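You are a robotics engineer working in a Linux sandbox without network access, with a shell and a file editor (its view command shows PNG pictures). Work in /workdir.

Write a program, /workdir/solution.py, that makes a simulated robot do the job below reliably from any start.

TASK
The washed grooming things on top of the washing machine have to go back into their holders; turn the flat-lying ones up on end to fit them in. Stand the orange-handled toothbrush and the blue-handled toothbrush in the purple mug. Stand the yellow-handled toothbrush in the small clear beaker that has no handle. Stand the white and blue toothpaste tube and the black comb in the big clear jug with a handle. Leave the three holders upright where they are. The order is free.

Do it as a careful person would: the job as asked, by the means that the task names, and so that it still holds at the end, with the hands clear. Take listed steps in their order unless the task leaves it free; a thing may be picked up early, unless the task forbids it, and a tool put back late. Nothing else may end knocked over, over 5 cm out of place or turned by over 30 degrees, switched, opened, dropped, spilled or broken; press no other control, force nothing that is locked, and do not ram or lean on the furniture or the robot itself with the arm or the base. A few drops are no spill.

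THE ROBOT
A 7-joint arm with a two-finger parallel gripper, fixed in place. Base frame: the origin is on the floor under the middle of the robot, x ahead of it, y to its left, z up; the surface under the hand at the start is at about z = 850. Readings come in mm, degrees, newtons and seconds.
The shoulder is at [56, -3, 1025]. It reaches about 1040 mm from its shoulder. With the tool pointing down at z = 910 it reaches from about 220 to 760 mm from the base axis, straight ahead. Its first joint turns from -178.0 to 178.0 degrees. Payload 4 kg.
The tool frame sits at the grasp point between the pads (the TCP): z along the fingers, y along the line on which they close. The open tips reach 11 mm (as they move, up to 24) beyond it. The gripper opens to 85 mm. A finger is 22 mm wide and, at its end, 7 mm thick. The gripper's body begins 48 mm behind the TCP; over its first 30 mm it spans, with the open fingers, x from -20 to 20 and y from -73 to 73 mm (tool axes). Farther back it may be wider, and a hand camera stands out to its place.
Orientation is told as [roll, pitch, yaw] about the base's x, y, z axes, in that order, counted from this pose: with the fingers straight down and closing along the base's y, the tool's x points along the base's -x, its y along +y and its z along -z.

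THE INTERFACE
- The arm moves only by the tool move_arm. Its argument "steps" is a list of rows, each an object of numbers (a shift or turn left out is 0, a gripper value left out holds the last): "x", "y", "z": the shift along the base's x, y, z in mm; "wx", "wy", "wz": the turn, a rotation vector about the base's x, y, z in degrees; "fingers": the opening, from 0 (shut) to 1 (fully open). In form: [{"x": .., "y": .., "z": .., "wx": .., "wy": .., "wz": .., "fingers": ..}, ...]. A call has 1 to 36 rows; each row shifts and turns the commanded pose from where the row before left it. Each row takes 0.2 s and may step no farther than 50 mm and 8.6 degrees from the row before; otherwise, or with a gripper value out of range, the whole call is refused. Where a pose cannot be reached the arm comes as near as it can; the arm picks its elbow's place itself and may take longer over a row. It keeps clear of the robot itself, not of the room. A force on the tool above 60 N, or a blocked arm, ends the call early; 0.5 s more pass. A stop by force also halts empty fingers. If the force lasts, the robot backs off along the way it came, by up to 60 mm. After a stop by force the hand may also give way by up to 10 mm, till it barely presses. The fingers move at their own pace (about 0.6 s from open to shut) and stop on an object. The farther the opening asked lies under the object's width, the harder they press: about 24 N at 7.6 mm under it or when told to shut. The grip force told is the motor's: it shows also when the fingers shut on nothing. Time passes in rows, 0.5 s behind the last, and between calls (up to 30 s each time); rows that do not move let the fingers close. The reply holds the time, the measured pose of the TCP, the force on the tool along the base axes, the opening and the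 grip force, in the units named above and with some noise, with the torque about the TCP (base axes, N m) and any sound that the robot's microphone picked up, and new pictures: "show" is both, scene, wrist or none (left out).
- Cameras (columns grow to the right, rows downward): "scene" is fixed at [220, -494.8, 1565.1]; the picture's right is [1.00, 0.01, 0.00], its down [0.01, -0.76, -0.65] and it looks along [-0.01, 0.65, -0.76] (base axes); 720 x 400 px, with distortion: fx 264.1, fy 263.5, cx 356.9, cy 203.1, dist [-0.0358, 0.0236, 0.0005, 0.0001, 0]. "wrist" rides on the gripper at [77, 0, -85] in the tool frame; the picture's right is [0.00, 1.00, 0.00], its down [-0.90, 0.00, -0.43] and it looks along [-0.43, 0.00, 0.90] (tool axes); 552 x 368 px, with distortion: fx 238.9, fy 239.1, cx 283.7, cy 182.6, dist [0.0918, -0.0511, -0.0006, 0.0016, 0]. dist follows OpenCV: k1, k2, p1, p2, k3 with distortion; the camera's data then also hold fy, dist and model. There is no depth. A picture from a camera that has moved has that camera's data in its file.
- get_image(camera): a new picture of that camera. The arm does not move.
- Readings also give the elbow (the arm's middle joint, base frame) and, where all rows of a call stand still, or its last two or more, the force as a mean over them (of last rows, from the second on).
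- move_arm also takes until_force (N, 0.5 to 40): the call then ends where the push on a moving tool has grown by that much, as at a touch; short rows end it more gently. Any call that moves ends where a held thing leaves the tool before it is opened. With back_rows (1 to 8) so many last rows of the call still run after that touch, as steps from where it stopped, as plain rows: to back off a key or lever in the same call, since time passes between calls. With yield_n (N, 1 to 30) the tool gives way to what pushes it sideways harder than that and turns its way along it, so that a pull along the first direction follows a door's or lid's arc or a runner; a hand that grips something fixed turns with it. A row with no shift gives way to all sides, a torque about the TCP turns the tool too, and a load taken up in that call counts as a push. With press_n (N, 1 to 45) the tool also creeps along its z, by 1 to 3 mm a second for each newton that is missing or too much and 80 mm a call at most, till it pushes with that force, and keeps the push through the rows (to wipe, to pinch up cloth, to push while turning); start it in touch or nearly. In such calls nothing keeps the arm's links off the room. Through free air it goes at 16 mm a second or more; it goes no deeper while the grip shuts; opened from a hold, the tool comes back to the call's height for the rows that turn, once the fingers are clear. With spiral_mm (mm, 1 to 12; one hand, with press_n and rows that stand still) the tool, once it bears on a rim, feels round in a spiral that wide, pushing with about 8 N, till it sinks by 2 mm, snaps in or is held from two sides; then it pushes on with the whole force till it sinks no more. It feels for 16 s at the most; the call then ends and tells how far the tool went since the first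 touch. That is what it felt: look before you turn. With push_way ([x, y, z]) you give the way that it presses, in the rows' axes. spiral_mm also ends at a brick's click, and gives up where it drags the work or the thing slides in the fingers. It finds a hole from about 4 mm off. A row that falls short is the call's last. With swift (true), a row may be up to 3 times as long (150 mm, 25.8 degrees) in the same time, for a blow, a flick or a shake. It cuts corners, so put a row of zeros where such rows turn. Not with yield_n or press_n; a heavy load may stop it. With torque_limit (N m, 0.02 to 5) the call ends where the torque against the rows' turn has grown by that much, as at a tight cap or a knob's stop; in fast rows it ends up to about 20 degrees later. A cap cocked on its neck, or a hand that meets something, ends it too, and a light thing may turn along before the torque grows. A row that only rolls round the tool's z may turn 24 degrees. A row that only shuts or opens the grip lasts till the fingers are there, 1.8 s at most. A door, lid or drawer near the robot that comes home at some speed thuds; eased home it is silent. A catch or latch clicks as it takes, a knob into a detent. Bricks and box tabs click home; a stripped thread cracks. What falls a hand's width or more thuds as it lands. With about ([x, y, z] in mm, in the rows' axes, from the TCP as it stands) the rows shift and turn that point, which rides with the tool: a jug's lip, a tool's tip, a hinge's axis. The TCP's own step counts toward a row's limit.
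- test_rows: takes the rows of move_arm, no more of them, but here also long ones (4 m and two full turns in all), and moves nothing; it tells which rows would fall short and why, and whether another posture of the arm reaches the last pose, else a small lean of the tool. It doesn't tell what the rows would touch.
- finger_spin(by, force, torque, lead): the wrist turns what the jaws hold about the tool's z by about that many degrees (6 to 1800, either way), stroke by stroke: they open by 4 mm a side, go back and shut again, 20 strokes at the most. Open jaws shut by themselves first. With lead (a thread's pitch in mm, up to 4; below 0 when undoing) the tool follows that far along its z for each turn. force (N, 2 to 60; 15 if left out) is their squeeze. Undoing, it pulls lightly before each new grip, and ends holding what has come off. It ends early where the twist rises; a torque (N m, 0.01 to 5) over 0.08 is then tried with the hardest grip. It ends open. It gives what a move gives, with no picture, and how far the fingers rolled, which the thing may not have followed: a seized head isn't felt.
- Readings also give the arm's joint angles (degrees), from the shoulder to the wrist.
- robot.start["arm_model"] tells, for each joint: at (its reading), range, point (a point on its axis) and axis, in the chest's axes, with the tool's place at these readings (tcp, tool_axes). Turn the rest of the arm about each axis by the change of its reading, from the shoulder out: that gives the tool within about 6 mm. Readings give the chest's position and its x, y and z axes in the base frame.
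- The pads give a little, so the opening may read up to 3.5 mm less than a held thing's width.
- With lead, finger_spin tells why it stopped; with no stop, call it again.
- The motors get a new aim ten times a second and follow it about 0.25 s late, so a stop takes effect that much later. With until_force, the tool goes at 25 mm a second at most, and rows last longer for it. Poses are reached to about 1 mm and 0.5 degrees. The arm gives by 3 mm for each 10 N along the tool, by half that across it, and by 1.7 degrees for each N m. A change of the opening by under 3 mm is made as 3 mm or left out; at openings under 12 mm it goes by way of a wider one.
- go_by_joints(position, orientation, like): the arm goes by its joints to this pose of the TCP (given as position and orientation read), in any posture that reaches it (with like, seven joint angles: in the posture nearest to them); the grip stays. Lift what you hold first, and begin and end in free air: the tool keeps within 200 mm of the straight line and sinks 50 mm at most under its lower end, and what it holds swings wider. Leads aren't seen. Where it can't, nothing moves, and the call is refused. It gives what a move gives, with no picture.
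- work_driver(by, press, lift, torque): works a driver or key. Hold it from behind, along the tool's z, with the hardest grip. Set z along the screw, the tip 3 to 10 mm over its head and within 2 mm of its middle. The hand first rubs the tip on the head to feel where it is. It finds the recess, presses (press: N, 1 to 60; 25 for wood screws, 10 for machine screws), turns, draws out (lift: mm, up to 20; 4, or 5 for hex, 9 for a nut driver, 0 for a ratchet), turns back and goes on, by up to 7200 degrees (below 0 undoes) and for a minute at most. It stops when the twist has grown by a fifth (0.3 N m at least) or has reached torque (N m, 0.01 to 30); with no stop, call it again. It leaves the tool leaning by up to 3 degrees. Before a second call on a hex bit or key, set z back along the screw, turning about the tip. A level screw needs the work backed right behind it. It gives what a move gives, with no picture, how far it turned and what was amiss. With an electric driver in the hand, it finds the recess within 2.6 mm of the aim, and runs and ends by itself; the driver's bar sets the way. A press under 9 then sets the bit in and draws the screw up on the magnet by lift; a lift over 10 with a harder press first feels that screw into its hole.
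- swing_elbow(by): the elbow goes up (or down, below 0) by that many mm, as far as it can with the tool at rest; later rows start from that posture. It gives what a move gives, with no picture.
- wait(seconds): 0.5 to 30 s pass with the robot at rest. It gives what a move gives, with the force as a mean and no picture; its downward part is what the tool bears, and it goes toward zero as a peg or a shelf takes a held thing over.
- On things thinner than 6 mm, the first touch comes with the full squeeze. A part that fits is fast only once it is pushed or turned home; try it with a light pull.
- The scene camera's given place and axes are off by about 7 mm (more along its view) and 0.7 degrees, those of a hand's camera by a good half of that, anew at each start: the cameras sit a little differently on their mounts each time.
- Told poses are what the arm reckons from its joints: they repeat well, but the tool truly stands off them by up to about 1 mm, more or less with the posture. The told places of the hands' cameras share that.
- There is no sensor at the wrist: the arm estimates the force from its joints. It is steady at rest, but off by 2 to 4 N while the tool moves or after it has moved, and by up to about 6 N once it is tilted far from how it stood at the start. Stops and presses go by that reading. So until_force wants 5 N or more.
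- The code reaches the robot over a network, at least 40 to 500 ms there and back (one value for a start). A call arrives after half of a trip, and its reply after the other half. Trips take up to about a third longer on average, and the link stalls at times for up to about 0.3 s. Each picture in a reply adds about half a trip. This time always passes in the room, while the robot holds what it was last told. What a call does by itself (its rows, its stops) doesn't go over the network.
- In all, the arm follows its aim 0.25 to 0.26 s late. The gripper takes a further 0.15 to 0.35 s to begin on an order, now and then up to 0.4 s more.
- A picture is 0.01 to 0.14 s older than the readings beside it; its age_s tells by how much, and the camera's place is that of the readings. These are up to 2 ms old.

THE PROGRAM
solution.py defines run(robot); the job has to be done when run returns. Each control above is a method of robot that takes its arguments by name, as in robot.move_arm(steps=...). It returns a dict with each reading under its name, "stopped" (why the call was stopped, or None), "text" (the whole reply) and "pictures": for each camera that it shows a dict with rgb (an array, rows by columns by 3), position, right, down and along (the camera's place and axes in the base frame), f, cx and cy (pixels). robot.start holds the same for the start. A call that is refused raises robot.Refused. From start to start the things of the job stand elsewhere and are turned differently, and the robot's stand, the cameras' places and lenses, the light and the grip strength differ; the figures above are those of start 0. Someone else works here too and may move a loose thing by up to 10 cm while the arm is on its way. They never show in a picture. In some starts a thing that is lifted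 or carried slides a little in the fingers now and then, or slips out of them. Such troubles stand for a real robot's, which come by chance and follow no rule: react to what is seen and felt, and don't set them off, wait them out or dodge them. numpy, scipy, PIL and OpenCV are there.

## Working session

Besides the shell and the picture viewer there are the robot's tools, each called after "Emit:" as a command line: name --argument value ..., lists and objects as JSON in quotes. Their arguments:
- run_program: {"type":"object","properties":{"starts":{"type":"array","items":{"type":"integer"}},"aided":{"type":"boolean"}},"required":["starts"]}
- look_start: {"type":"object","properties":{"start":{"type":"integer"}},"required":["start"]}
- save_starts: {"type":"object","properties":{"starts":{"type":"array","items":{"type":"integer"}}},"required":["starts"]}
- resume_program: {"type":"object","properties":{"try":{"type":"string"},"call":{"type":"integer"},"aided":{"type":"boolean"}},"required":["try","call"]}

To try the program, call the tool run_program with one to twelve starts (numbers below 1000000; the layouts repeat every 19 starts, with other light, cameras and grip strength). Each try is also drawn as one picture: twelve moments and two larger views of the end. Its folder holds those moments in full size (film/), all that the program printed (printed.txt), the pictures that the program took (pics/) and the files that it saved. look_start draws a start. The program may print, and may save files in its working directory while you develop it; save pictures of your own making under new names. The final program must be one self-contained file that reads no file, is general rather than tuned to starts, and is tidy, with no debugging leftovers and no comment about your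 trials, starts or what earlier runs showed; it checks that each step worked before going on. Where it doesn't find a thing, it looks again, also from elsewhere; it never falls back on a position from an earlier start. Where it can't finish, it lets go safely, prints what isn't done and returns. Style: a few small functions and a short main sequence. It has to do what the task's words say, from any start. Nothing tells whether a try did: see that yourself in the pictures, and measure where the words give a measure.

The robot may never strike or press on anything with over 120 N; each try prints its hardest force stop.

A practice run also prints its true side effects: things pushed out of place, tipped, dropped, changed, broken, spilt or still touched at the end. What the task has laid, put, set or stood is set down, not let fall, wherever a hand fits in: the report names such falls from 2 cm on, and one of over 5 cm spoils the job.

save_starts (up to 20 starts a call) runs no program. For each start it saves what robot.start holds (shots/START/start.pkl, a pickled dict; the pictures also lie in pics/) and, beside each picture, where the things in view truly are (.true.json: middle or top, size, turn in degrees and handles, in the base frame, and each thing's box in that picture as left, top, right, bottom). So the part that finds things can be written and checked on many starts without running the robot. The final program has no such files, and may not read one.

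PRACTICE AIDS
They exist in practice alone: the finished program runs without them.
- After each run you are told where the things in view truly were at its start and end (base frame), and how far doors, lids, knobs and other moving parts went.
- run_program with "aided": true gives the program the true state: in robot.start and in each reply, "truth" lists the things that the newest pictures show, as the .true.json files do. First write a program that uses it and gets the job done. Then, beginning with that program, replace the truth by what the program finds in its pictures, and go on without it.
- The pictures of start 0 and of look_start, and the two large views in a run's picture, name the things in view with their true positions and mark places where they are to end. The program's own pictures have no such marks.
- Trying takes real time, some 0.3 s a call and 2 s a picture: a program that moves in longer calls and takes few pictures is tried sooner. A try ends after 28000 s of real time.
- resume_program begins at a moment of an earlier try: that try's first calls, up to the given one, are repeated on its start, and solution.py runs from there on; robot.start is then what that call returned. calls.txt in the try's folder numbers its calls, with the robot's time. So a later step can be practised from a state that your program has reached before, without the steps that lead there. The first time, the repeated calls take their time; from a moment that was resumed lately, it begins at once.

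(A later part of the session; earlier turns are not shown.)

View /workdir/v/m.png

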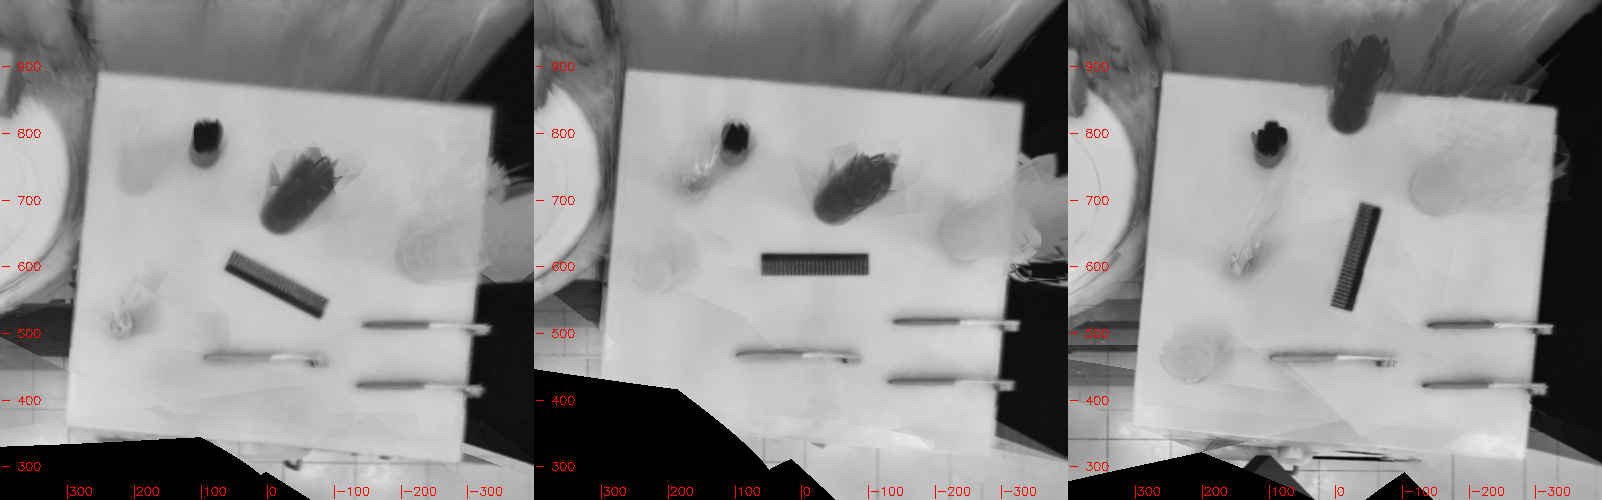

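```bash
cd /workdir && ls && sed -n 1,480p main.py
```

```text
a.txt
b.txt
base_dev.py
cal.py
crop.py
devwrap.py
ds.py
ev.py
evh.py
evt.py
fit_t.py
he.pkl
he.py
he2.py
he3.py
ih.py
lay.py
learn.py
learn2.py
lg.py
main.py
main_v1.py
mk.sh
mont.py
off.py
ortho.py
per.py
pics
runs
shots
sl.py
solution.py
start0
t1.py
t2.py
t3.py
t4.py
t5.py
tab.py
tr.py
tv.py
unroll.py
v
"""Stand the toothbrushes, the toothpaste tube and the comb in their holders on the washing machine.

Everything is found with the hand camera, by fitting simple models to its pictures.
Lengths are in mm and angles in degrees. Poses are 4 x 4 matrices, or stacks of them.
"""
from contextlib import suppress
from dataclasses import dataclass

import cv2
import numpy as np
from scipy.ndimage import distance_transform_edt, map_coordinates
from scipy.optimize import least_squares
from scipy.spatial.transform import Rotation

TOP = 850.0                                 # height of the washing machine's top
FLOOR = 4.0                                 # thickness of a holder's bottom
SHOULDER = np.array([58.0, 0.0, 1025.0])
UPPER_ARM, FOREARM, HAND = 421.0, 314.0, 310.0
CAMERA = np.array([77.0, 0.0, -85.0])       # in the tool frame
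PINCH = np.array([-3.0, 0.0, 18.0])         # where a thing sits between the pads, in the tool frame
OPEN = 85.0
SPREAD = 16.0                               # how far the fingers part to let go
UP = np.array([0.0, 0.0, 1.0])


class Setback(Exception):
    """A step did not work out."""


# ---------------------------------------------------------------- geometry

def turn(axes, *degrees):
    angles = np.stack(np.broadcast_arrays(*degrees), -1)
    return Rotation.from_euler(axes, angles.reshape(-1, len(axes)), degrees=True).as_matrix().reshape(angles.shape[:-1] + (3, 3))


def toward(degrees):
    return np.stack([np.cos(np.radians(degrees)), np.sin(np.radians(degrees)), np.zeros_like(degrees)], -1)


def bearing(vector):
    return np.degrees(np.arctan2(vector[..., 1], vector[..., 0]))


def length(vector):
    return np.linalg.norm(vector, axis=-1)


def grid(*axes):
    return np.stack(np.meshgrid(*axes, indexing="ij"), -1).reshape(-1, len(axes)).astype(float)


def disc(radius, step):
    offsets = grid(*[np.arange(-(radius // step), radius // step + 1) * step] * 2)
    return offsets[length(offsets) <= radius]


def frame(rotation=np.eye(3), origin=(0.0, 0.0, 0.0)):
    pose = np.zeros(np.broadcast_shapes(rotation.shape[:-2], np.shape(origin)[:-1]) + (4, 4))
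    pose[..., :3, :3], pose[..., :3, 3], pose[..., 3, 3] = rotation, origin, 1
    return pose


def shift(offset):
    return frame(origin=offset)


def place(pose):
    return pose[..., :3, 3]


def placed(pose, points):
    return np.asarray(points) @ np.swapaxes(pose[..., :3, :3], -1, -2) + pose[..., None, :3, 3]


def raised(pose, height):
    return shift(np.multiply.outer(height, UP)) @ pose


def on_top(xy):
    return np.c_[xy[:, :2], np.full(len(xy), TOP)]


def around(pose, radius, step=4):
    return place(pose)[:2] + disc(radius, step)


def close(a, b, mm, degrees):
    angle = np.degrees(Rotation.from_matrix(a[:3, :3] @ b[:3, :3].T).magnitude())
    return length(place(a) - place(b)) < mm and angle < degrees


def facing(yaw, tilt):
    """The hand's axes. The camera is on the side away from the yaw; a tilt below 0 swings it under the hand."""
    return turn("ZY", yaw, np.add(tilt, 180))


def stance(pose):
    """Place, yaw and tilt of a hand pose. The yaw is counted so that the last joint never passes its stop."""
    azimuth = bearing(place(pose))
    yaw = azimuth - (azimuth + 90 - bearing(pose[..., :3, 1])) % 360
    tilt = np.degrees(np.arctan2(pose[..., 2, 0], -pose[..., 2, 2]))
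    return np.concatenate([place(pose), np.stack([yaw, tilt], -1)], -1)


def best_fit(score, seeds, steps, keep=12):
    """The parameters with the best score, and that score: the best seeds are refined in ever smaller steps."""
    values = np.concatenate([score(part) for part in np.array_split(seeds, len(seeds) // 2000 + 1)])
    best = seeds[np.argsort(-values)[:keep]]
    moves = grid(*[[0, -step, step] for step in steps])
    for scale in 0.7 ** np.arange(7):
        tries = best[:, None] + moves * scale
        values = score(tries.reshape(-1, len(steps))).reshape(len(best), -1)
        best = tries[np.arange(len(best)), values.argmax(1)]
    return best[values.max(1).argmax()], values.max()


# ---------------------------------------------------------------- pictures

def ramp(value, low, high):
    return np.clip((value - low) / (high - low), 0, 1)


def tool_pose(reply):
    return frame(turn("xyz", *reply["orientation"]) @ facing(0, 0), reply["position"])


def tip_reach(opening):
    """How far the fingertips stand beyond the TCP."""
    return np.interp(opening, [0, 30, 45, 65, 85], [24, 23.7, 22, 18, 11])


def colour_layers(rgb):
    """How well each pixel fits each colour, from 0 to 1, after balancing on the white top."""
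    rgb = rgb.astype(np.float32) + 1
    grey = rgb.mean(2)
    white = (np.ptp(rgb, axis=2) < 0.3 * grey) & (grey >= np.percentile(grey, 70))
    rgb = cv2.GaussianBlur(rgb / np.median(rgb[white], axis=0), (0, 0), 0.8)
    grey = rgb.mean(2)
    r, g, b = np.moveaxis(rgb / (rgb.max(2, keepdims=True) + 0.1), 2, 0)
    return {"grey": grey,
            "light": ramp(grey, 0.65, 1.15),
            "black": ramp(rgb.max(2), 0.8, 0.3),
            "orange": ramp(np.minimum(r - g, 0.7 * (r - b)), 0.08, 0.45),
            "yellow": ramp(g - b - np.abs(r - g), 0.05, 0.55),
            "blue": ramp(b - r, 0.05, 0.55),
            "purple": ramp(np.minimum(r, b) - g, 0.03, 0.2)}


class View:
    """A picture of the hand camera, with its place and its colour layers."""

    def __init__(self, reply, mount):
        self.camera, self.tool, self.opening = reply["pictures"]["wrist"], tool_pose(reply), reply["width"]
        self.layers = colour_layers(self.camera["rgb"])
        self.set_mount(mount)

    def set_mount(self, mount):
        """Shift and roll the camera from its told place."""
        axes = np.array([self.camera[name] for name in ("right", "down", "along")]).T
        self.eye, self.axes = self.camera["position"] + axes @ mount[:3], axes @ turn("z", mount[3])
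        tips = grid([11], [-self.opening / 2, self.opening / 2], [tip_reach(self.opening)])
        self.tips = self.project(placed(self.tool, tips))

    def project(self, points):
        x, y, z = np.moveaxis((points - self.eye) @ self.axes, -1, 0)
        x, y = np.clip(x / np.maximum(z, 1), -1.4, 1.4), np.clip(y / np.maximum(z, 1), -1, 1)
        k1, k2, p1, p2 = self.camera["dist"][:4]
        r2 = x * x + y * y
        gain = 1 + k1 * r2 + k2 * r2 * r2
        u = x * gain + 2 * p1 * x * y + p2 * (r2 + 2 * x * x)
        v = y * gain + 2 * p2 * x * y + p1 * (r2 + 2 * y * y)
        return np.stack([u * self.camera["f"] + self.camera["cx"], v * self.camera["fy"] + self.camera["cy"]], -1)

    def shows(self, pixels):
        """Which pixels lie in the picture and are not covered by the fingers."""
        u, v = np.moveaxis(pixels, -1, 0)
        rows, columns = self.layers["grey"].shape
        (left, row), (right, _) = self.tips
        beside_fingers = (v < row) | ((u > left + 8) & (u < right - 8) & (v < row + 100))
        return beside_fingers & (u > 2) & (u < columns - 3) & (v > 2) & (v < rows - 3)

    def read(self, layer, pixels):
        return map_coordinates(self.layers[layer], [pixels[..., 1], pixels[..., 0]], order=1)


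def calibrate(views):
    """The camera's offset on its mount, from the outline of the open fingertips."""
    view, y = views[0], views[0].opening / 2
    grey = np.max([v.camera["rgb"] for v in views], 0).mean(2)
    grey = cv2.resize(grey, None, fx=3, fy=3, interpolation=cv2.INTER_CUBIC)
    dark = grey < 0.55 * np.percentile(grey[len(grey) // 2:], 70)
    gap = (distance_transform_edt(~dark) - distance_transform_edt(dark) + dark - 0.5) / 3
    edges = [([7, y + 1.5, 11], [7, y + 5, 11]), ([0, y, 11], [-8, y, 11]), ([-12, y, 0], [-12, y, -22])]
    outline = np.vstack([np.linspace(a, b, 6) * [1, side, 1] for a, b in edges for side in (1, -1)])

    def misfit(mount):
        view.set_mount(mount)
        return map_coordinates(gap, view.project(placed(view.tool, outline)).T[::-1] * 3 + 1, order=1)

    limit = np.array([18, 18, 18, 2])
    fits = [least_squares(misfit, seed, bounds=(-limit, limit), loss="soft_l1", f_scale=0.5)
            for seed in grid([-4, 4], [-4, 4], [-4, 4], [0])]
    return min(fits, key=lambda fit: fit.cost).x


# ---------------------------------------------------------------- models

@dataclass
class Mark:
    """Points of a thing that should (weight above 0) or should not show a colour."""
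    layer: str
    weight: float
    points: np.ndarray
    normals: np.ndarray = None

    def above(self, height):
        kept = self.points[:, 2] > height
        return Mark(self.layer, self.weight, self.points[kept], None if self.normals is None else self.normals[kept])


@dataclass(eq=False)
class Holder:
    """A cup with the radii of its base and rim. Its frame stands on the top, with x toward any handle."""
    name: str
    base: float
    rim: float
    height: float
    least_fit: float        # the fit from which it counts as seen
    purple: bool = False
    handle: np.ndarray = None
    pose: np.ndarray = None
    views: list = None      # the last close pictures of it

    @property
    def body(self):
        rings = [(self.rim, self.height - 2), ((self.rim + self.base) / 2, self.height / 2), (self.base, FLOOR)]
        wall = np.vstack([(radius - 1) * toward(np.arange(0, 360, 10)) + z * UP for radius, z in rings])
        return np.vstack([balls(wall, 2)] + ([] if self.handle is None else [balls(self.handle, 8)]))


@dataclass(eq=False)
class Thing:
    """A grooming thing. Its frame has the origin at its foot, z along it and y across its broad side."""
    name: str
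    holder: Holder
    marks: list
    body: np.ndarray
    lying: np.ndarray       # its pose when it lies on the origin, with its foot toward -x
    least_fit: float        # the fit from which it counts as seen; half of it will do in a holder or in the hand
    grip_at: float          # how far from its foot it is taken when it lies
    grip_tilt: float
    width: float
    lean: float             # how it should lean when it is let go
    reversible: bool = False
    can_stand: bool = False
    pose: np.ndarray = None
    views: list = None
    stowed: bool = False
    tries: int = 0


@dataclass
class Grip:
    hand: np.ndarray
    held: np.ndarray        # the thing's pose in the tool frame
    opening: float          # the opening to come with
    cost: float


def balls(centres, radius):
    """Bodies are sets of balls: rows of x, y, z and radius."""
    return np.c_[centres, np.broadcast_to(radius, len(centres))]


def lying_pose(middle, height, slope=0):
    return frame(turn("ZY", 180, -90 - slope), height * UP) @ shift(-middle * UP)


def brush(colour, holder):
    handle, neck = np.linspace(12, 88, 8), np.linspace(106, 140, 5)
    marks = [Mark(colour, 0.7, grid([0], [-2, 2], handle)), Mark(colour, -0.7, grid([0], [-9, 9], handle)),
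             Mark(colour, 0.3, grid([0], [0], [3, 6, 93, 96])), Mark(colour, -0.3, grid([0], [0], [-5, -2, 100, 103])),
             Mark("light", 0.3, grid([0], [0], neck)), Mark("light", -0.3, grid([0], [-8, 8], neck)),
             Mark("blue", 0.5, grid([0], [-8, 0, 8], [162, 171, 180]))]
    axis = grid([0], [0], np.linspace(5, 177, 22))
    body = balls(axis, np.interp(axis[:, 2], [100, 145, 165], [5.5, 4, 10]))
    return Thing(f"{colour} toothbrush", holder, marks, body, lying_pose(50, 6),
                 least_fit=0.5, grip_at=126, grip_tilt=30, width=10, lean=15)


def comb(holder):
    along, across = np.linspace(8, 152, 14), [-12, -4, 4, 12]
    marks = [Mark("black", 0.3, grid([0], [-6, 6], along)), Mark("black", -0.3, grid([0], [-24, 24], along)),
             Mark("black", 0.4, grid([0], [-14, 14], along)), Mark("black", -0.4, grid([0], [-18, 18], along)),
             Mark("black", 0.3, grid([0], across, [2, 5, 155, 158])),
             Mark("black", -0.3, grid([0], across, [-5, -2, 162, 165]))]
    body = balls(grid([0], [-13, 0, 13], np.linspace(3, 157, 16)), 3)
    return Thing("comb", holder, marks, body, lying_pose(80, 2.5),
                 least_fit=0.42, grip_at=136, grip_tilt=40, width=32, lean=6, reversible=True)


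def tube(holder):
    def section(z):
        share = ramp(z, 20, 158)
        return 15 - 14 * share ** 1.55, 17 + 7 * share

    def on_faces(weight, *patches):
        angle, z = np.vstack([grid(*patch) for patch in patches]).T
        (x, y, _), (depth, breadth) = toward(angle).T, section(z)
        points, normals = np.c_[x * depth, y * breadth, z], np.c_[x * breadth, y * depth, 0.1 * x * breadth]
        normals /= length(normals)[:, None]
        return Mark("blue", weight, np.r_[points, points * [-1, -1, 1]], np.r_[normals, normals * [-1, -1, 1]])

    band, name, stripe = [-52, -35, -12, 12, 35, 52], np.linspace(80, 124, 6), np.linspace(56, 141, 7)
    marks = [on_faces(0.6, (band, [24.5, 44.5])), on_faces(-0.6, (band, [15, 53]), ([-70, 70], [26, 43])),
             on_faces(0.7, ([-38, -16], name), ([35.3], stripe)),
             on_faces(-0.7, ([-58, 3, 20, 52], name), ([-38, -16, 10], [69, 135, 150]))]
    centres = grid([0], [-1, 0, 1], np.linspace(17, 155, 13))
    depth, breadth = section(centres[:, 2])
    centres[:, 1] *= breadth - depth
    return Thing("toothpaste tube", holder, marks, balls(centres, depth + 1), lying_pose(35, 15, 5),
                 least_fit=0.32, grip_at=130, grip_tilt=30, width=46, lean=0, can_stand=True)


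def hand_body(opening):
    y, tip = opening / 2, tip_reach(opening)
    finger = np.array([[6, y + 3, tip - 5, 5], [-6, y + 3, tip - 5, 5], [6, y + 4, tip - 15, 6], [-6, y + 4, tip - 15, 6],
                       [0, y + 6, tip - 28, 12], [0, y + 16, tip - 46, 16], [0, 0.6 * y + 12, -45, 21],
                       [0, 0.5 * y + 36, -52, 18], [0, 0.25 * y + 46, -75, 19], [0, 18, -90, 32], [55, 25, -148, 27]])
    middle = [[83, 0, -98, 22], [55, 0, -110, 22], [-42, 0, -110, 24], [0, 0, -120, 44], [0, 0, -170, 48], [0, 0, -220, 48]]
    return np.vstack([finger, finger * [1, -1, 1, 1], middle])


def moved(body, pose):
    return balls(placed(pose, body[:, :3]), body[:, 3])


class Scene:
    """The holders and the things, as far as they have been found."""

    def __init__(self, middle):
        handle = np.array([[54, 0, 116], [64, 0, 113], [75, 0, 109], [84, 0, 100], [87, 0, 88],
                           [87, 0, 76], [86, 0, 64], [80, 0, 52], [68, 0, 45], [55, 0, 41]])
        mug = Holder("mug", 30, 37, 88, least_fit=0.7, purple=True)
        jug = Holder("jug", 40, 46.5, 125, least_fit=0.25, handle=handle)
        beaker = Holder("beaker", 26.5, 32.5, 85, least_fit=0.25)
        self.holders = [mug, jug, beaker]
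        self.things = [tube(jug), comb(jug), brush("blue", mug), brush("orange", mug), brush("yellow", beaker)]
        self.middle, self.surveys = middle, 0

    def found(self):
        return [item for item in self.holders + self.things if item.pose is not None]

    def obstacles(self, but=None):
        return np.vstack([np.zeros((0, 4))] + [moved(item.body, item.pose) for item in self.found() if item is not but])

    def free_places(self, item, spot, radius):
        """The places around a spot, clear of the robot, that nothing but the item is known to take up."""
        places, taken = place(spot)[:2] + disc(radius, 5), [[0, 0, 0, 310]]
        for other in self.found():
            if other is not item and isinstance(other, Holder):
                taken.append([*place(other.pose), other.rim])
            elif other is not item and not other.stowed:
                taken.extend(moved(other.body, other.pose))
        for x, y, _, size in taken:
            places = places[length(places - [x, y]) > size + 14]
        return np.vstack([place(spot)[:2], places])

    def ceiling(self):
        """The height above which the hand and its load are clear of everything."""
        return max((self.obstacles() @ [0, 0, 1, 1]).max(initial=0), TOP + 125) + 25


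# ---------------------------------------------------------------- finding

def pooled(readings):
    """The mean of (values, seen) pairs over the views; it falls where little is seen."""
    total = sum((values * seen).sum(-1) for values, seen in readings)
    count = sum(seen.sum(-1) for _, seen in readings)
    return total / (count + 0.25 * readings[0][1].shape[-1])


def likeness(marks, poses, views):
    """For each pose, how well the views show these marks there."""
    score = 0
    for mark in marks:
        points, readings = placed(poses, mark.points), []
        for view in views:
            pixels = view.project(points)
            seen = view.shows(pixels)
            if mark.normals is not None:
                rays = (view.eye - points) @ poses[..., :3, :3]
                square_on = ramp((rays * mark.normals).sum(-1) / length(rays), 0.05, 0.5)
                seen = seen * square_on / (square_on.mean(-1, keepdims=True) + 0.05)
            readings.append((view.read(mark.layer, pixels), seen))
        score = score + mark.weight * pooled(readings)
    return score


def line_reading(view, points, tangents, bright=False):
    """Along a curve in space: how clearly the view shows an edge, or a bright line, on it."""
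    pixels = view.project(points)
    along = view.project(points + tangents) - pixels
    along *= 2.2 / (length(along)[..., None] + 1e-6)
    left, right = (view.read("grey", pixels + along[..., ::-1] * side) for side in ([1, -1], [-1, 1]))
    step = np.abs(left - right)
    if bright:
        value = (view.read("grey", pixels) - (left + right) / 2) / (0.012 + 0.3 * step)
    else:
        value = (step - np.abs(view.read("grey", pixels + along) - view.read("grey", pixels - along))) / (0.04 + 0.7 * step)
    return np.tanh(value), view.shows(pixels)


def holder_likeness(holder, places, views):
    """For each place on the top, how well the views show the holder's rim, sides, foot and colour there."""
    rims, outlines, tints = [], [], []
    around, share, places = np.arange(0, 360, 10.0), np.linspace(0.1, 0.9, 7)[:, None], places[:, None]
    for view in views:
        rim = places + holder.rim * toward(around) + holder.height * UP
        rims.append(line_reading(view, rim, toward(around + 90), bright=not holder.purple))
        front = bearing(view.eye - places)
        radius_at_eye = holder.base + (holder.rim - holder.base) * (view.eye[2] - TOP) / holder.height
        spread = np.degrees(np.arccos(np.clip(radius_at_eye / length((view.eye - places)[..., :2]), 0, 1)))
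        arc = front + spread * np.linspace(-0.9, 0.9, 7)
        points, tangents = [places + holder.base * toward(arc)], [toward(arc + 90)]
        for side in (toward(front + spread), toward(front - spread)):
            wall = side * (holder.rim - holder.base) + holder.height * UP
            points.append(places + holder.base * side + wall * share)
            tangents.append(np.repeat(wall / 50, len(share), 1))
        value, seen = line_reading(view, np.hstack(points), np.hstack(tangents))
        outlines.append((value, seen * (spread > 30)))
        inside = view.project(places + 0.8 * holder.base * toward(around[::4]) + 0.6 * holder.height * UP)
        tints.append((view.read("purple", inside), view.shows(inside)))
    return 0.7 * pooled(rims) + 0.5 * pooled(outlines) + (0.6 if holder.purple else -1) * pooled(tints)


def locate_holder(holder, views, places):
    """The holder's likeliest pose at these places, and how well it fits."""
    xy, fit = best_fit(lambda p: holder_likeness(holder, on_top(p), views), places, [2.5, 2.5])
    return shift([*xy, TOP]), fit


def locate_handle(holder, views):
    """The holder's pose, turned to where the views show both edges of its handle."""
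    poses = frame(turn("z", np.arange(0, 360, 4.0)), place(holder.pose))
    points, readings = placed(poses, holder.handle), []
    tangents = np.gradient(points, axis=1) / 10
    for view in views:
        across = np.cross(tangents, points - view.eye)
        readings += [line_reading(view, points + side * across / length(across)[..., None], tangents) for side in (-5, 5)]
    return poses[pooled(readings).argmax()]


def locate_loose(thing, views, places):
    """The thing's likeliest pose at these places on the top, and how well it fits."""
    def fit(rest):
        def poses(p):
            return frame(turn("z", p[:, 2]), on_top(p)) @ rest

        middle, layer = placed(rest, thing.marks[0].points).mean(0), thing.marks[0].layer
        blob = [Mark(layer, 1, middle + grid([-3, 0, 3], [-3, 0, 3], [0])),
                Mark(layer, -1.5, middle + 45 * toward(np.arange(0, 360, 30)))]
        spots = np.c_[places, np.zeros(len(places))]
        spots = spots[np.argsort(-likeness(blob, shift(on_top(places)), views))[:600]]
        seeds = np.vstack([spots + [0, 0, yaw] for yaw in range(0, 360, 15)])
        params, score = best_fit(lambda p: likeness(thing.marks, poses(p), views), seeds, [4, 4, 6], keep=30)
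        return poses(params[None])[0], score

    return max(map(fit, [thing.lying] + [np.eye(4)] * thing.can_stand), key=lambda found: found[1])


def locate_stowed(thing, views):
    """The thing's likeliest pose in its holder, and how well it fits. Only its upper part shows there."""
    holder, marks = thing.holder, [mark.above(70) for mark in thing.marks if mark.points[:, 2].max() > 70]

    def poses(p):
        foot, axis = np.c_[p[:, :2], np.full(len(p), FLOOR)], np.c_[p[:, 2:4] - p[:, :2], np.full(len(p), holder.height - FLOOR)]
        lean = np.degrees(np.arccos(axis[:, 2] / length(axis)))
        return shift(place(holder.pose)) @ frame(turn("ZYZ", bearing(axis), lean, p[:, 4] - bearing(axis)), foot)
```

```bash
cd /workdir && sed -n 480,1000p main.py; cat devwrap.py; cat mk.sh
```

```text
        return shift(place(holder.pose)) @ frame(turn("ZYZ", bearing(axis), lean, p[:, 4] - bearing(axis)), foot)

    def score(p):
        outside = ramp(length(p[:, :2]) - holder.base, -4, 20) + ramp(length(p[:, 2:4]) - holder.rim, -4, 20)
        return likeness(marks, poses(p), views) - outside

    seeds = np.array([[*foot, *crossing, roll] for foot in disc(holder.base - 4, 11)
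                      for crossing in disc(holder.rim - 4, 7) for roll in range(0, 180, 30)])
    params, value = best_fit(score, seeds, [6, 6, 4, 4, 15])
    return poses(params[None])[0], value


def locate_held(thing, held, view):
    """The thing's pose in the tool frame, after any slide or swing between the pads, and how well it fits.

    A swing toward or away from the camera is hard to see, and counts only where it fits clearly better.
    """
    def poses(p):
        return frame(turn("y", p[:, 1]), PINCH) @ frame(turn("z", p[:, 2]), -PINCH) @ held @ shift(np.outer(-p[:, 0], UP))

    def score(p):
        return likeness(thing.marks, view.tool @ poses(p), [view]) - 0.13 * ramp(abs(p[:, 1]), 0, 4) - abs(p) @ [0.002, 0.001, 0.01]

    params, fit = best_fit(score, grid(np.arange(-15, 46, 3), np.arange(-75, 16, 3), [-4, -2, 0, 2, 4]), [2, 2, 1])
    return poses(params[None])[0], fit


def locate(item, views, places):
    return (locate_holder if isinstance(item, Holder) else locate_loose)(item, views, places)


# ---------------------------------------------------------------- planning

def clearance(body, poses, obstacles):
    """The body's least gap to the obstacles, at each pose and on the way straight up from it."""
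    x, y, z = np.moveaxis(placed(poses, body[:, :3]), -1, 0).astype(np.float32)
    gaps = np.full(x.shape, 60, np.float32)
    for ox, oy, oz, radius in obstacles.tolist():
        if x.min() - 60 < ox < x.max() + 60 and y.min() - 60 < oy < y.max() + 60:
            gaps = np.minimum(gaps, np.sqrt((x - ox) ** 2 + (y - oy) ** 2 + np.maximum(z - oz, 0) ** 2) - radius)
    return (gaps - body[:, 3]).min(-1)


def aloft(poses, body, ceiling):
    """The poses, raised as far as it takes to have the body above the ceiling."""
    lowest = (placed(poses, body[:, :3])[..., 2] - body[:, 3]).min(-1)
    return raised(poses, np.maximum(ceiling - lowest, 0))


def wrist(poses):
    """From the shoulder to the wrist."""
    return place(poses) - HAND * poses[..., :3, 2] - SHOULDER


def within_reach(poses):
    """The poses, drawn level toward the shoulder where the arm is too short for them."""
    arm = wrist(poses)
    allowed = np.sqrt(np.maximum((UPPER_ARM + FOREARM - 12) ** 2 - arm[..., 2] ** 2, 0))
    return shift(-np.maximum(length(arm[..., :2]) - allowed, 0)[..., None] * toward(bearing(arm))) @ poses


def strain(poses):
    """A cost that rises steeply toward the ends of the arm's reach and of its wrist joints."""
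    span = length(wrist(poses))
    forearm = np.arccos(np.clip((FOREARM ** 2 + span ** 2 - UPPER_ARM ** 2) / (2 * FOREARM * span), -1, 1))
    bend = np.degrees(np.arccos((wrist(poses) * poses[..., :3, 2]).sum(-1) / span) - forearm)
    heading = bearing(place(poses)) - stance(poses)[..., 3]
    margins = [(UPPER_ARM + FOREARM - 15 - span) / 10, (span - 300) / 20, (114 - bend) / 3, (heading - 10) / 6, (350 - heading) / 6]
    return np.exp(-np.array(margins)).sum(0) + 0.001 * heading


def crowding(gap):
    return 3 * np.exp(-gap / 7)


def grips_lying(thing):
    """Hand poses that pinch a lying thing at the top's level, slanting back over its upper end."""
    ends = [thing.pose] + [thing.pose @ frame(turn("x", 180), 160 * UP)] * thing.reversible
    for pose in ends:
        for tilt, along in grid(np.arange(thing.grip_tilt, 0, -10), thing.grip_at + np.array([0, 7])):
            spot = on_top(placed(pose, [along * UP]))[0]
            hand = frame(facing(bearing(pose[:3, 2]), tilt), spot + UP) @ shift([11, 0, -tip_reach(thing.width)])
            cost = 0.03 * (thing.grip_tilt - tilt + abs(thing.grip_at - along))
            yield Grip(hand, np.linalg.inv(hand) @ pose, thing.width + 22, cost)


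def grips_standing(thing):
    """Hand poses that take the standing tube near its top, by its faces or else by its edges."""
    for quarter, skew in grid(range(4), range(-20, 21, 5)):
        pose = thing.pose @ frame(turn("z", 90 * quarter + skew))
        hand = frame(facing(bearing(pose[:3, 0]), -45), place(pose) + thing.grip_at * UP) @ shift([0, 0, -12])
        held = np.linalg.inv(hand) @ pose @ frame(turn("z", -90 * quarter))
        by_edges = quarter % 2 == 0
        yield Grip(hand, held, 78 if by_edges else 60, 0.5 * by_edges + (skew / 25) ** 2)


def upright(pose):
    return pose[2, 2] > 0.7


def plan_grip(scene, thing, now):
    """The grip with the most room and the least strain. One like the hand's pose now is favoured."""
    obstacles, ceiling = scene.obstacles(but=thing), scene.ceiling()

    def cost(grip):
        lifted = aloft(grip.hand, moved(thing.body, grip.held), ceiling)
        gap = clearance(hand_body(grip.opening), grip.hand, obstacles)
        return grip.cost + strain(grip.hand) + strain(lifted) + crowding(gap) - 0.3 * close(grip.hand, now, 200, 6)

    return min((grips_standing if upright(thing.pose) else grips_lying)(thing), key=cost)


def setting_poses(thing, held, p):
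    """Hand poses that set the held thing's foot on its holder's floor, by foot offset, yaw and lean."""
    slant = np.degrees(np.arctan2(-held[0, 2], -held[2, 2]))
    foot = place(thing.holder.pose) + np.c_[p[:, :2], FLOOR + 1 + thing.body[0, 3] * np.abs(np.sin(np.radians(p[:, 3])))]
    return frame(facing(p[:, 2], p[:, 3] - slant), foot) @ shift(-place(held))


def plan_setting(scene, thing, held, opening):
    """The foot offset, yaw and lean that leave the most room for the hand and the thing."""
    holder, obstacles, ceiling = thing.holder, scene.obstacles(but=thing), scene.ceiling()
    load, hand = moved(thing.body, held), hand_body(opening)
    hand = np.vstack([hand, hand[-8:] - [0, 0, 35, 0]])
    more_to_come = any(other.holder is holder and not other.stowed for other in scene.things if other is not thing)
    room = holder.base - thing.body[0, 3] - 8
    aside = room * toward(bearing(place(holder.pose)))[:2]

    def score(p):
        poses = setting_poses(thing, held, p)
        cost = strain(poses) + strain(aloft(poses, load, ceiling)) + ((p[:, 3] - thing.lean) / 20) ** 2
        cost += crowding(clearance(hand, poses, obstacles)) + crowding(2 * clearance(load, poses, obstacles))
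        return -cost - more_to_come * 0.03 * length(p[:, :2] - aside) - 10 * ramp(length(p[:, :2]), room, room + 20)

    seeds = np.array([[*foot, yaw, thing.lean] for foot in disc(room, 6) for yaw in range(0, 360, 12)])
    return best_fit(score, seeds, [3, 3, 5, 4], keep=3)[0]


def viewpoint(pose, heading):
    """The hand pose from which the camera sees a place on the top closely, clear of the fingers and their load."""
    sight, target = CAMERA + [-70, 60, 300], place(pose) + 70 * UP
    return within_reach(frame(facing(bearing(target) + heading, -25), target) @ shift(-sight))


# ---------------------------------------------------------------- the arm

def straight(start, end, mm, degrees):
    """Hand poses from one pose to another, in steps of at most this size."""
    a, b = stance(start), stance(end)
    count = int(max(length((b - a)[:3]) / mm, length((b - a)[3:]) / degrees)) + 1
    steps = np.linspace(a, b, count + 1)[1:]
    return frame(facing(steps[:, 3], steps[:, 4]), steps[:, :3])


class Arm:
    def __init__(self, robot):
        self.robot, self.reply, self.mount = robot, robot.start, np.zeros(4)
        self.thing = None                   # what is in the hand
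        self.grip = self.held = None        # how it was taken, and its pose in the tool frame as last seen

    @property
    def pose(self):
        return tool_pose(self.reply)

    @property
    def opening(self):
        return self.reply["width"]

    def call(self, control, **arguments):
        try:
            self.reply = getattr(self.robot, control)(**arguments)
        except self.robot.Refused as refusal:
            raise Setback(f"a move was refused: {refusal}") from refusal

    def follow(self, poses, **options):
        """Pass through the poses, one in each row. False if something stopped the arm."""
        for part in np.array_split(poses, (len(poses) - 1) // 36 + 1):
            before = np.concatenate([[self.pose], part[:-1]])
            turns = Rotation.from_matrix((part @ np.linalg.inv(before))[:, :3, :3]).as_rotvec(degrees=True)
            rows = np.hstack([place(part) - place(before), turns]).tolist()
            self.call("move_arm", steps=[dict(zip(("x", "y", "z", "wx", "wy", "wz"), row)) for row in rows], **options)
            if self.reply["stopped"] or not close(self.pose, part[-1], 8, 2):
                self.notice_loss()
                return False
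        return True

    def notice_loss(self):
        if self.thing and self.opening < 2:
            self.thing = None
            raise Setback("it slipped out of the fingers")

    def move(self, goal, mm=25):
        if not self.follow(straight(self.pose, goal, mm, 6)):
            raise Setback("the arm did not get where it should")

    def feel(self, goal, mm):
        """Go gently toward the goal. False if the hand or its load met something on the way."""
        return self.follow(straight(self.pose, goal, mm, 2), until_force=6)

    def travel(self, goal, ceiling, roughly=False):
        """Rise above the ceiling and go to over the goal. The hand is level during a long turn."""
        body = hand_body(self.opening)
        if self.thing:
            body = np.vstack([body, moved(self.thing.body, self.held)])
        stops = [self.pose, aloft(self.pose, body, ceiling), aloft(goal, body, ceiling)]
        a, b = stance(stops[1]), stance(stops[2])
        if abs(a[3] - b[3]) > 120:
            stops[2:2] = [frame(facing(bearing(a + b) + end[3] - bearing(end), 0), (a + b)[:3] / 2) for end in (a, b)]
        legs = [straight(start, end, 28, 6.5) for start, end in zip(stops, stops[1:])]
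        path = np.concatenate([legs[0], aloft(np.concatenate(legs[1:]), body, ceiling)])
        if not self.follow(within_reach(path)) and not roughly:
            raise Setback("the arm did not get where it should")

    def straighten(self, azimuth):
        """Take up a plain posture, with the elbow up and the hand high above the top."""
        self.call("go_by_joints", position=(430 * toward(azimuth) + (TOP + 350) * UP).tolist(),
                  orientation=[0, 0, azimuth - 40], like=[azimuth, 10, 0, 70, 0, 100, 140])

    def open(self, opening):
        self.call("move_arm", steps=[{"fingers": min(opening / OPEN, 1.0)}])

    def look(self):
        self.call("move_arm", steps=[{"z": 0.0}], show="wrist")
        return View(self.reply, self.mount)

    def look_from(self, poses, ceiling):
        views = []
        for pose in poses:
            self.travel(pose, ceiling, roughly=True)
            views.append(self.look())
        return views


# ---------------------------------------------------------------- looking

def sweep(arm, scene, stations=((35, 370), (5, 350), (-25, 370), (-20, 540), (5, 540), (28, 540))):
    """Pictures from high above the top, at these bearings from its middle and distances from the base.

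    The places and the hand's yaw change from one survey to the next.
    """
    aside, heading = [(0, -20), (-7, -45), (7, -70)][scene.surveys % 3]
    azimuths, radii = (np.array(stations) + [bearing(scene.middle) + aside, 0]).T
    poses = frame(facing(azimuths + heading, -12), radii[:, None] * toward(azimuths) + (TOP + 340) * UP)
    return arm.look_from(poses, scene.ceiling())


def middle_of(item, pose):
    """The pose, shifted to the part by which the item is found."""
    return pose if isinstance(item, Holder) or upright(pose) else pose @ np.linalg.inv(item.lying)


def get_bearings(arm, scene):
    """Calibrate the hand camera, and find the middle of the things that are easy to see."""
    views = sweep(arm, scene, [(-20, 420), (0, 480), (20, 420)])
    arm.mount = calibrate(views)
    for view in views:
        view.set_mount(arm.mount)
    finds = [locate_loose(thing, views, around(shift(scene.middle), 550)) for thing in scene.things if not thing.can_stand]
    spots = [place(pose) for pose, fit in finds if fit > 0.5]
    if spots:
        scene.middle = 640 * toward(np.mean([f(bearing(np.array(spots))) for f in (min, max)]))


def inspect(arm, scene, item, spot):
    """Whether two close pictures from different sides show the holder or the loose thing at about this spot."""
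    item.views = arm.look_from([viewpoint(spot, -20), viewpoint(spot, -90)], scene.ceiling())
    pose, fit = locate(item, item.views, scene.free_places(item, spot, 30))
    item.pose = pose if fit > item.least_fit else None
    return item.pose is not None


def search(arm, scene, item, views):
    """Try the likeliest places in the views, with a close look unless a thing shows plainly, until the item is found."""
    item.pose, places = None, scene.free_places(item, shift(scene.middle), 430)
    for _ in range(3):
        guess, fit = locate(item, views, places)
        if isinstance(item, Thing) and fit > 0.5:
            item.pose = guess
        if item.pose is not None or inspect(arm, scene, item, middle_of(item, guess)):
            return True
        places = places[length(places - place(middle_of(item, guess))[:2]) > 50]
    return False


def find_holder(arm, scene, holder, views):
    if search(arm, scene, holder, views) and holder.handle is not None:
        holder.pose = locate_handle(holder, views + holder.views)


def seen_in_holder(thing):
    """Whether the last close pictures of its holder show the thing standing in it."""
    pose, fit = (None, 0) if thing.holder.pose is None else locate_stowed(thing, thing.holder.views)
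    thing.stowed = fit > thing.least_fit / 2
    thing.pose = pose if thing.stowed else None
    return thing.stowed


def survey(arm, scene):
    """Find the holders, and each thing in its holder or on the top."""
    views = sweep(arm, scene)
    scene.surveys += 1
    for item in scene.found():
        item.pose = None
    for holder in scene.holders:
        find_holder(arm, scene, holder, views)
    for thing in sorted(scene.things, key=lambda thing: -thing.least_fit):
        if not (thing.stowed and seen_in_holder(thing)) and not search(arm, scene, thing, views):
            seen_in_holder(thing)


def revisit(arm, scene, holder):
    """Look closely at a holder, searching for it if it has been moved, and at what has been put in it."""
    before = holder.pose
    if inspect(arm, scene, holder, before) and length(place(holder.pose) - place(before)) < 10:
        holder.pose = frame(before[:3, :3], place(holder.pose))
    else:
        find_holder(arm, scene, holder, sweep(arm, scene))
    if holder.pose is None:
        raise Setback(f"the {holder.name} is not to be seen")
    for thing in scene.things:
        if thing.holder is holder and thing.stowed:
            seen_in_holder(thing)


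def follow_up(scene, thing, view):
    """Find a loose thing again near its last place."""
    pose, fit = locate_loose(thing, [view], scene.free_places(thing, middle_of(thing, thing.pose), 120))
    if fit < 0.8 * thing.least_fit:
        raise Setback("it is no longer where it was")
    thing.pose = pose


def check_load(arm, view):
    """See how the thing sits in the hand now."""
    held, fit = locate_held(arm.thing, arm.grip.held, view)
    if fit < arm.thing.least_fit / 2:
        arm.notice_loss()
        raise Setback("it sits badly in the fingers")
    arm.held = held


# ---------------------------------------------------------------- the job

def come_over(arm, scene, thing):
    """Bring the open hand just over the thing, checking on the way that it is still there. Gives the grip."""
    for _ in range(4):
        grip = plan_grip(scene, thing, arm.pose)
        arm.travel(grip.hand, scene.ceiling())
        arm.open(grip.opening)
        for height in [50] if upright(thing.pose) else [130, 50]:
            arm.move(raised(grip.hand, height))
            follow_up(scene, thing, arm.look())
            before, grip = grip, plan_grip(scene, thing, arm.pose)
            if not close(before.hand, grip.hand, 12, 12):
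                break
        else:
            return grip
    raise Setback("it does not stay in one place")


def pick(arm, scene, thing):
    """Take the thing and lift it a little. For a lying one, the fingertips first feel for the top."""
    grip = come_over(arm, scene, thing)
    arm.move(raised(grip.hand, 45))
    if not arm.feel(raised(grip.hand, 0 if upright(thing.pose) else 14), 4):
        raise Setback("the fingers met something")
    if not upright(thing.pose):
        if arm.feel(raised(grip.hand, -10), 2) or abs(place(arm.pose)[2] - place(grip.hand)[2]) > 6:
            raise Setback("the fingers did not come down on the top")
        arm.move(raised(arm.pose, 0.8 + tip_reach(thing.width) - tip_reach(arm.opening)))
    arm.open(0)
    if not 3 < arm.opening < thing.width + 6:
        let_go(arm)
        raise Setback("the fingers missed it")
    arm.thing, arm.grip, arm.held, thing.pose = thing, grip, grip.held, None
    arm.move(raised(arm.pose, 40), 10)
    check_load(arm, arm.look())
    if not close(arm.held, grip.held, 15, 15):
        raise Setback("it slid in the fingers")


def let_go(arm):
    arm.thing = None
    arm.open(arm.opening + SPREAD)
    arm.move(arm.pose @ shift(-35 * UP), 12)


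def line_up(arm, scene, thing):
    """Bring the load just over its holder, checking on the way that neither has shifted. Gives the pose to set it in."""
    holder = thing.holder
    for _ in range(4):
        views = arm.look_from([viewpoint(holder.pose, -55)], scene.ceiling())
        check_load(arm, views[0])
        pose, fit = locate_holder(holder, views, around(holder.pose, 20))
        if fit < holder.least_fit or length(place(pose) - place(holder.pose)) > 8:
            revisit(arm, scene, holder)
        choice = plan_setting(scene, thing, arm.held, arm.opening + SPREAD)[None]
        planned = setting_poses(thing, arm.held, choice)[0]
        arm.travel(planned, scene.ceiling())
        arm.move(raised(planned, holder.height + 15))
        check_load(arm, arm.look())
        goal = setting_poses(thing, arm.held, choice)[0]
        if close(planned, goal, 15, 8):
            return goal
    raise Setback("it keeps shifting in the fingers")


def stand(arm, scene, thing):
    """Lower the held thing on to its holder's floor and let it go there."""
    for _ in range(3):
        goal = line_up(arm, scene, thing)
        arm.move(raised(goal, thing.holder.height + 8))
        arm.feel(goal, 5)
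        if place(arm.pose)[2] - place(goal)[2] < 15:
            thing.pose, thing.stowed = arm.pose @ arm.held, True
            let_go(arm)
            return
        revisit(arm, scene, thing.holder)
    raise Setback("it does not go in")


def make_ready(arm, scene):
    """Set anything held back down where it was taken, and bring the open hand clear."""
    if arm.thing:
        if not close(arm.pose, arm.grip.hand, 50, 5):
            arm.travel(arm.grip.hand, scene.ceiling())
        arm.feel(arm.grip.hand, 4)
        let_go(arm)
    arm.travel(arm.pose, scene.ceiling() + 60, roughly=True)
    arm.open(OPEN)
    arm.straighten(float(bearing(scene.middle)))


def put_away(arm, scene, thing):
    pick(arm, scene, thing)
    stand(arm, scene, thing)
    make_ready(arm, scene)
    revisit(arm, scene, thing.holder)
    if not thing.stowed:
        raise Setback(f"it is not to be seen in the {thing.holder.name}")


def work(arm, scene):
    """See how things stand and put away what is left. True if there was nothing more to try."""
    make_ready(arm, scene)
    if not scene.found():
        get_bearings(arm, scene)
    survey(arm, scene)
    left = [thing for thing in scene.things if not thing.stowed and thing.tries < 6]
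    for thing in sorted(left, key=lambda thing: thing.tries // 3):
        thing.tries += 1
        if thing.pose is not None and thing.holder.pose is not None and not thing.stowed:
            print(f"Putting the {thing.name} in the {thing.holder.name}.")
            put_away(arm, scene, thing)
    return not left


def run(robot):
    arm = Arm(robot)
    scene = Scene(640 * toward(bearing(place(arm.pose))))
    for _ in range(14):
        try:
            if work(arm, scene):
                break
        except Setback as setback:
            print(f"Setback: {setback}.")
    with suppress(Setback):
        make_ready(arm, scene)
    for thing in scene.things:
        if not thing.stowed:
            print(f"Not done: the {thing.name} is not standing in the {thing.holder.name}.")


# ---- development logging
import pickle as _pk, time as _t, traceback as _tb
np.set_printoptions(suppress=True, precision=1, linewidth=200)
_LOG=[]; _T0=_t.time()
def _note(*a):
    with open('dbg.txt','a') as f: _print(f'[{len(_LOG)} {_t.time()-_T0:.0f}s]',*a,file=f)
def _fmt(x):
    if isinstance(x,np.ndarray) and x.shape==(4,4):
        return f'<{x[:3,3].round(1)} z-az {bearing(x[:3,2]):.0f} lean {np.degrees(np.arccos(np.clip(x[2,2],-1,1))):.0f} x-az {bearing(x[:3,0]):.0f}>'
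    if isinstance(x,Grip): return f'hand {stance(x.hand)} held {place(x.held)} open {x.opening}'
    if isinstance(x,(tuple,list)): return ' '.join(map(_fmt,x))
    if isinstance(x,(float,np.floating)): return f'{x:.2f}'
    return str(x)
_EST=[]
def _wrap(name):
    f=globals()[name]
    def g(*a,**k):
        t=_t.time(); r=f(*a,**k)
        who=[x.name for x in a if isinstance(x,(Thing,Holder))]
        _note(name,*who,_fmt(r),f'({_t.time()-t:.1f}s)'); _EST.append((len(_LOG),name,who,(r.hand,r.held,r.opening) if isinstance(r,Grip) else r)); return r
    globals()[name]=g
for _n in ('calibrate','locate_holder','locate_handle','locate_loose','locate_stowed','locate_held','plan_grip','plan_setting'):
    if _n in globals(): _wrap(_n)
class _Proxy:
    def __init__(s,r): s._r=r; s.start=r.start; s.Refused=r.Refused
    def __getattr__(s,n):
        def g(**k):
            r=getattr(s._r,n)(**k); _LOG.append((n,k,dict(r)))
            if 'position' in r and not r.get('pictures'):
                _note('  ',n,len(k.get('steps',[])),'t',r['time_s'],stance(tool_pose(r)),'j',np.round(r['joint angles']).astype(int).tolist(),'F',r['ft_force'],'w',r['width'],r['stopped'] or '',r.get('sound') or '')
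            return r
        return g
_run=run
_print=print
def print(*a):
    _note('PRINT',*a)
    if not str(a[0]).startswith('Putting'): _print(f'[{len(_LOG)}]',*a)
def run(robot):
    try: _run(_Proxy(robot))
    except Exception: _note(_tb.format_exc()); print(_tb.format_exc()[-600:])
    finally: _pk.dump((robot.start,_LOG,_EST),open('log.pkl','wb'))
cat main.py devwrap.py > solution.py && python3 -c "import solution"
```

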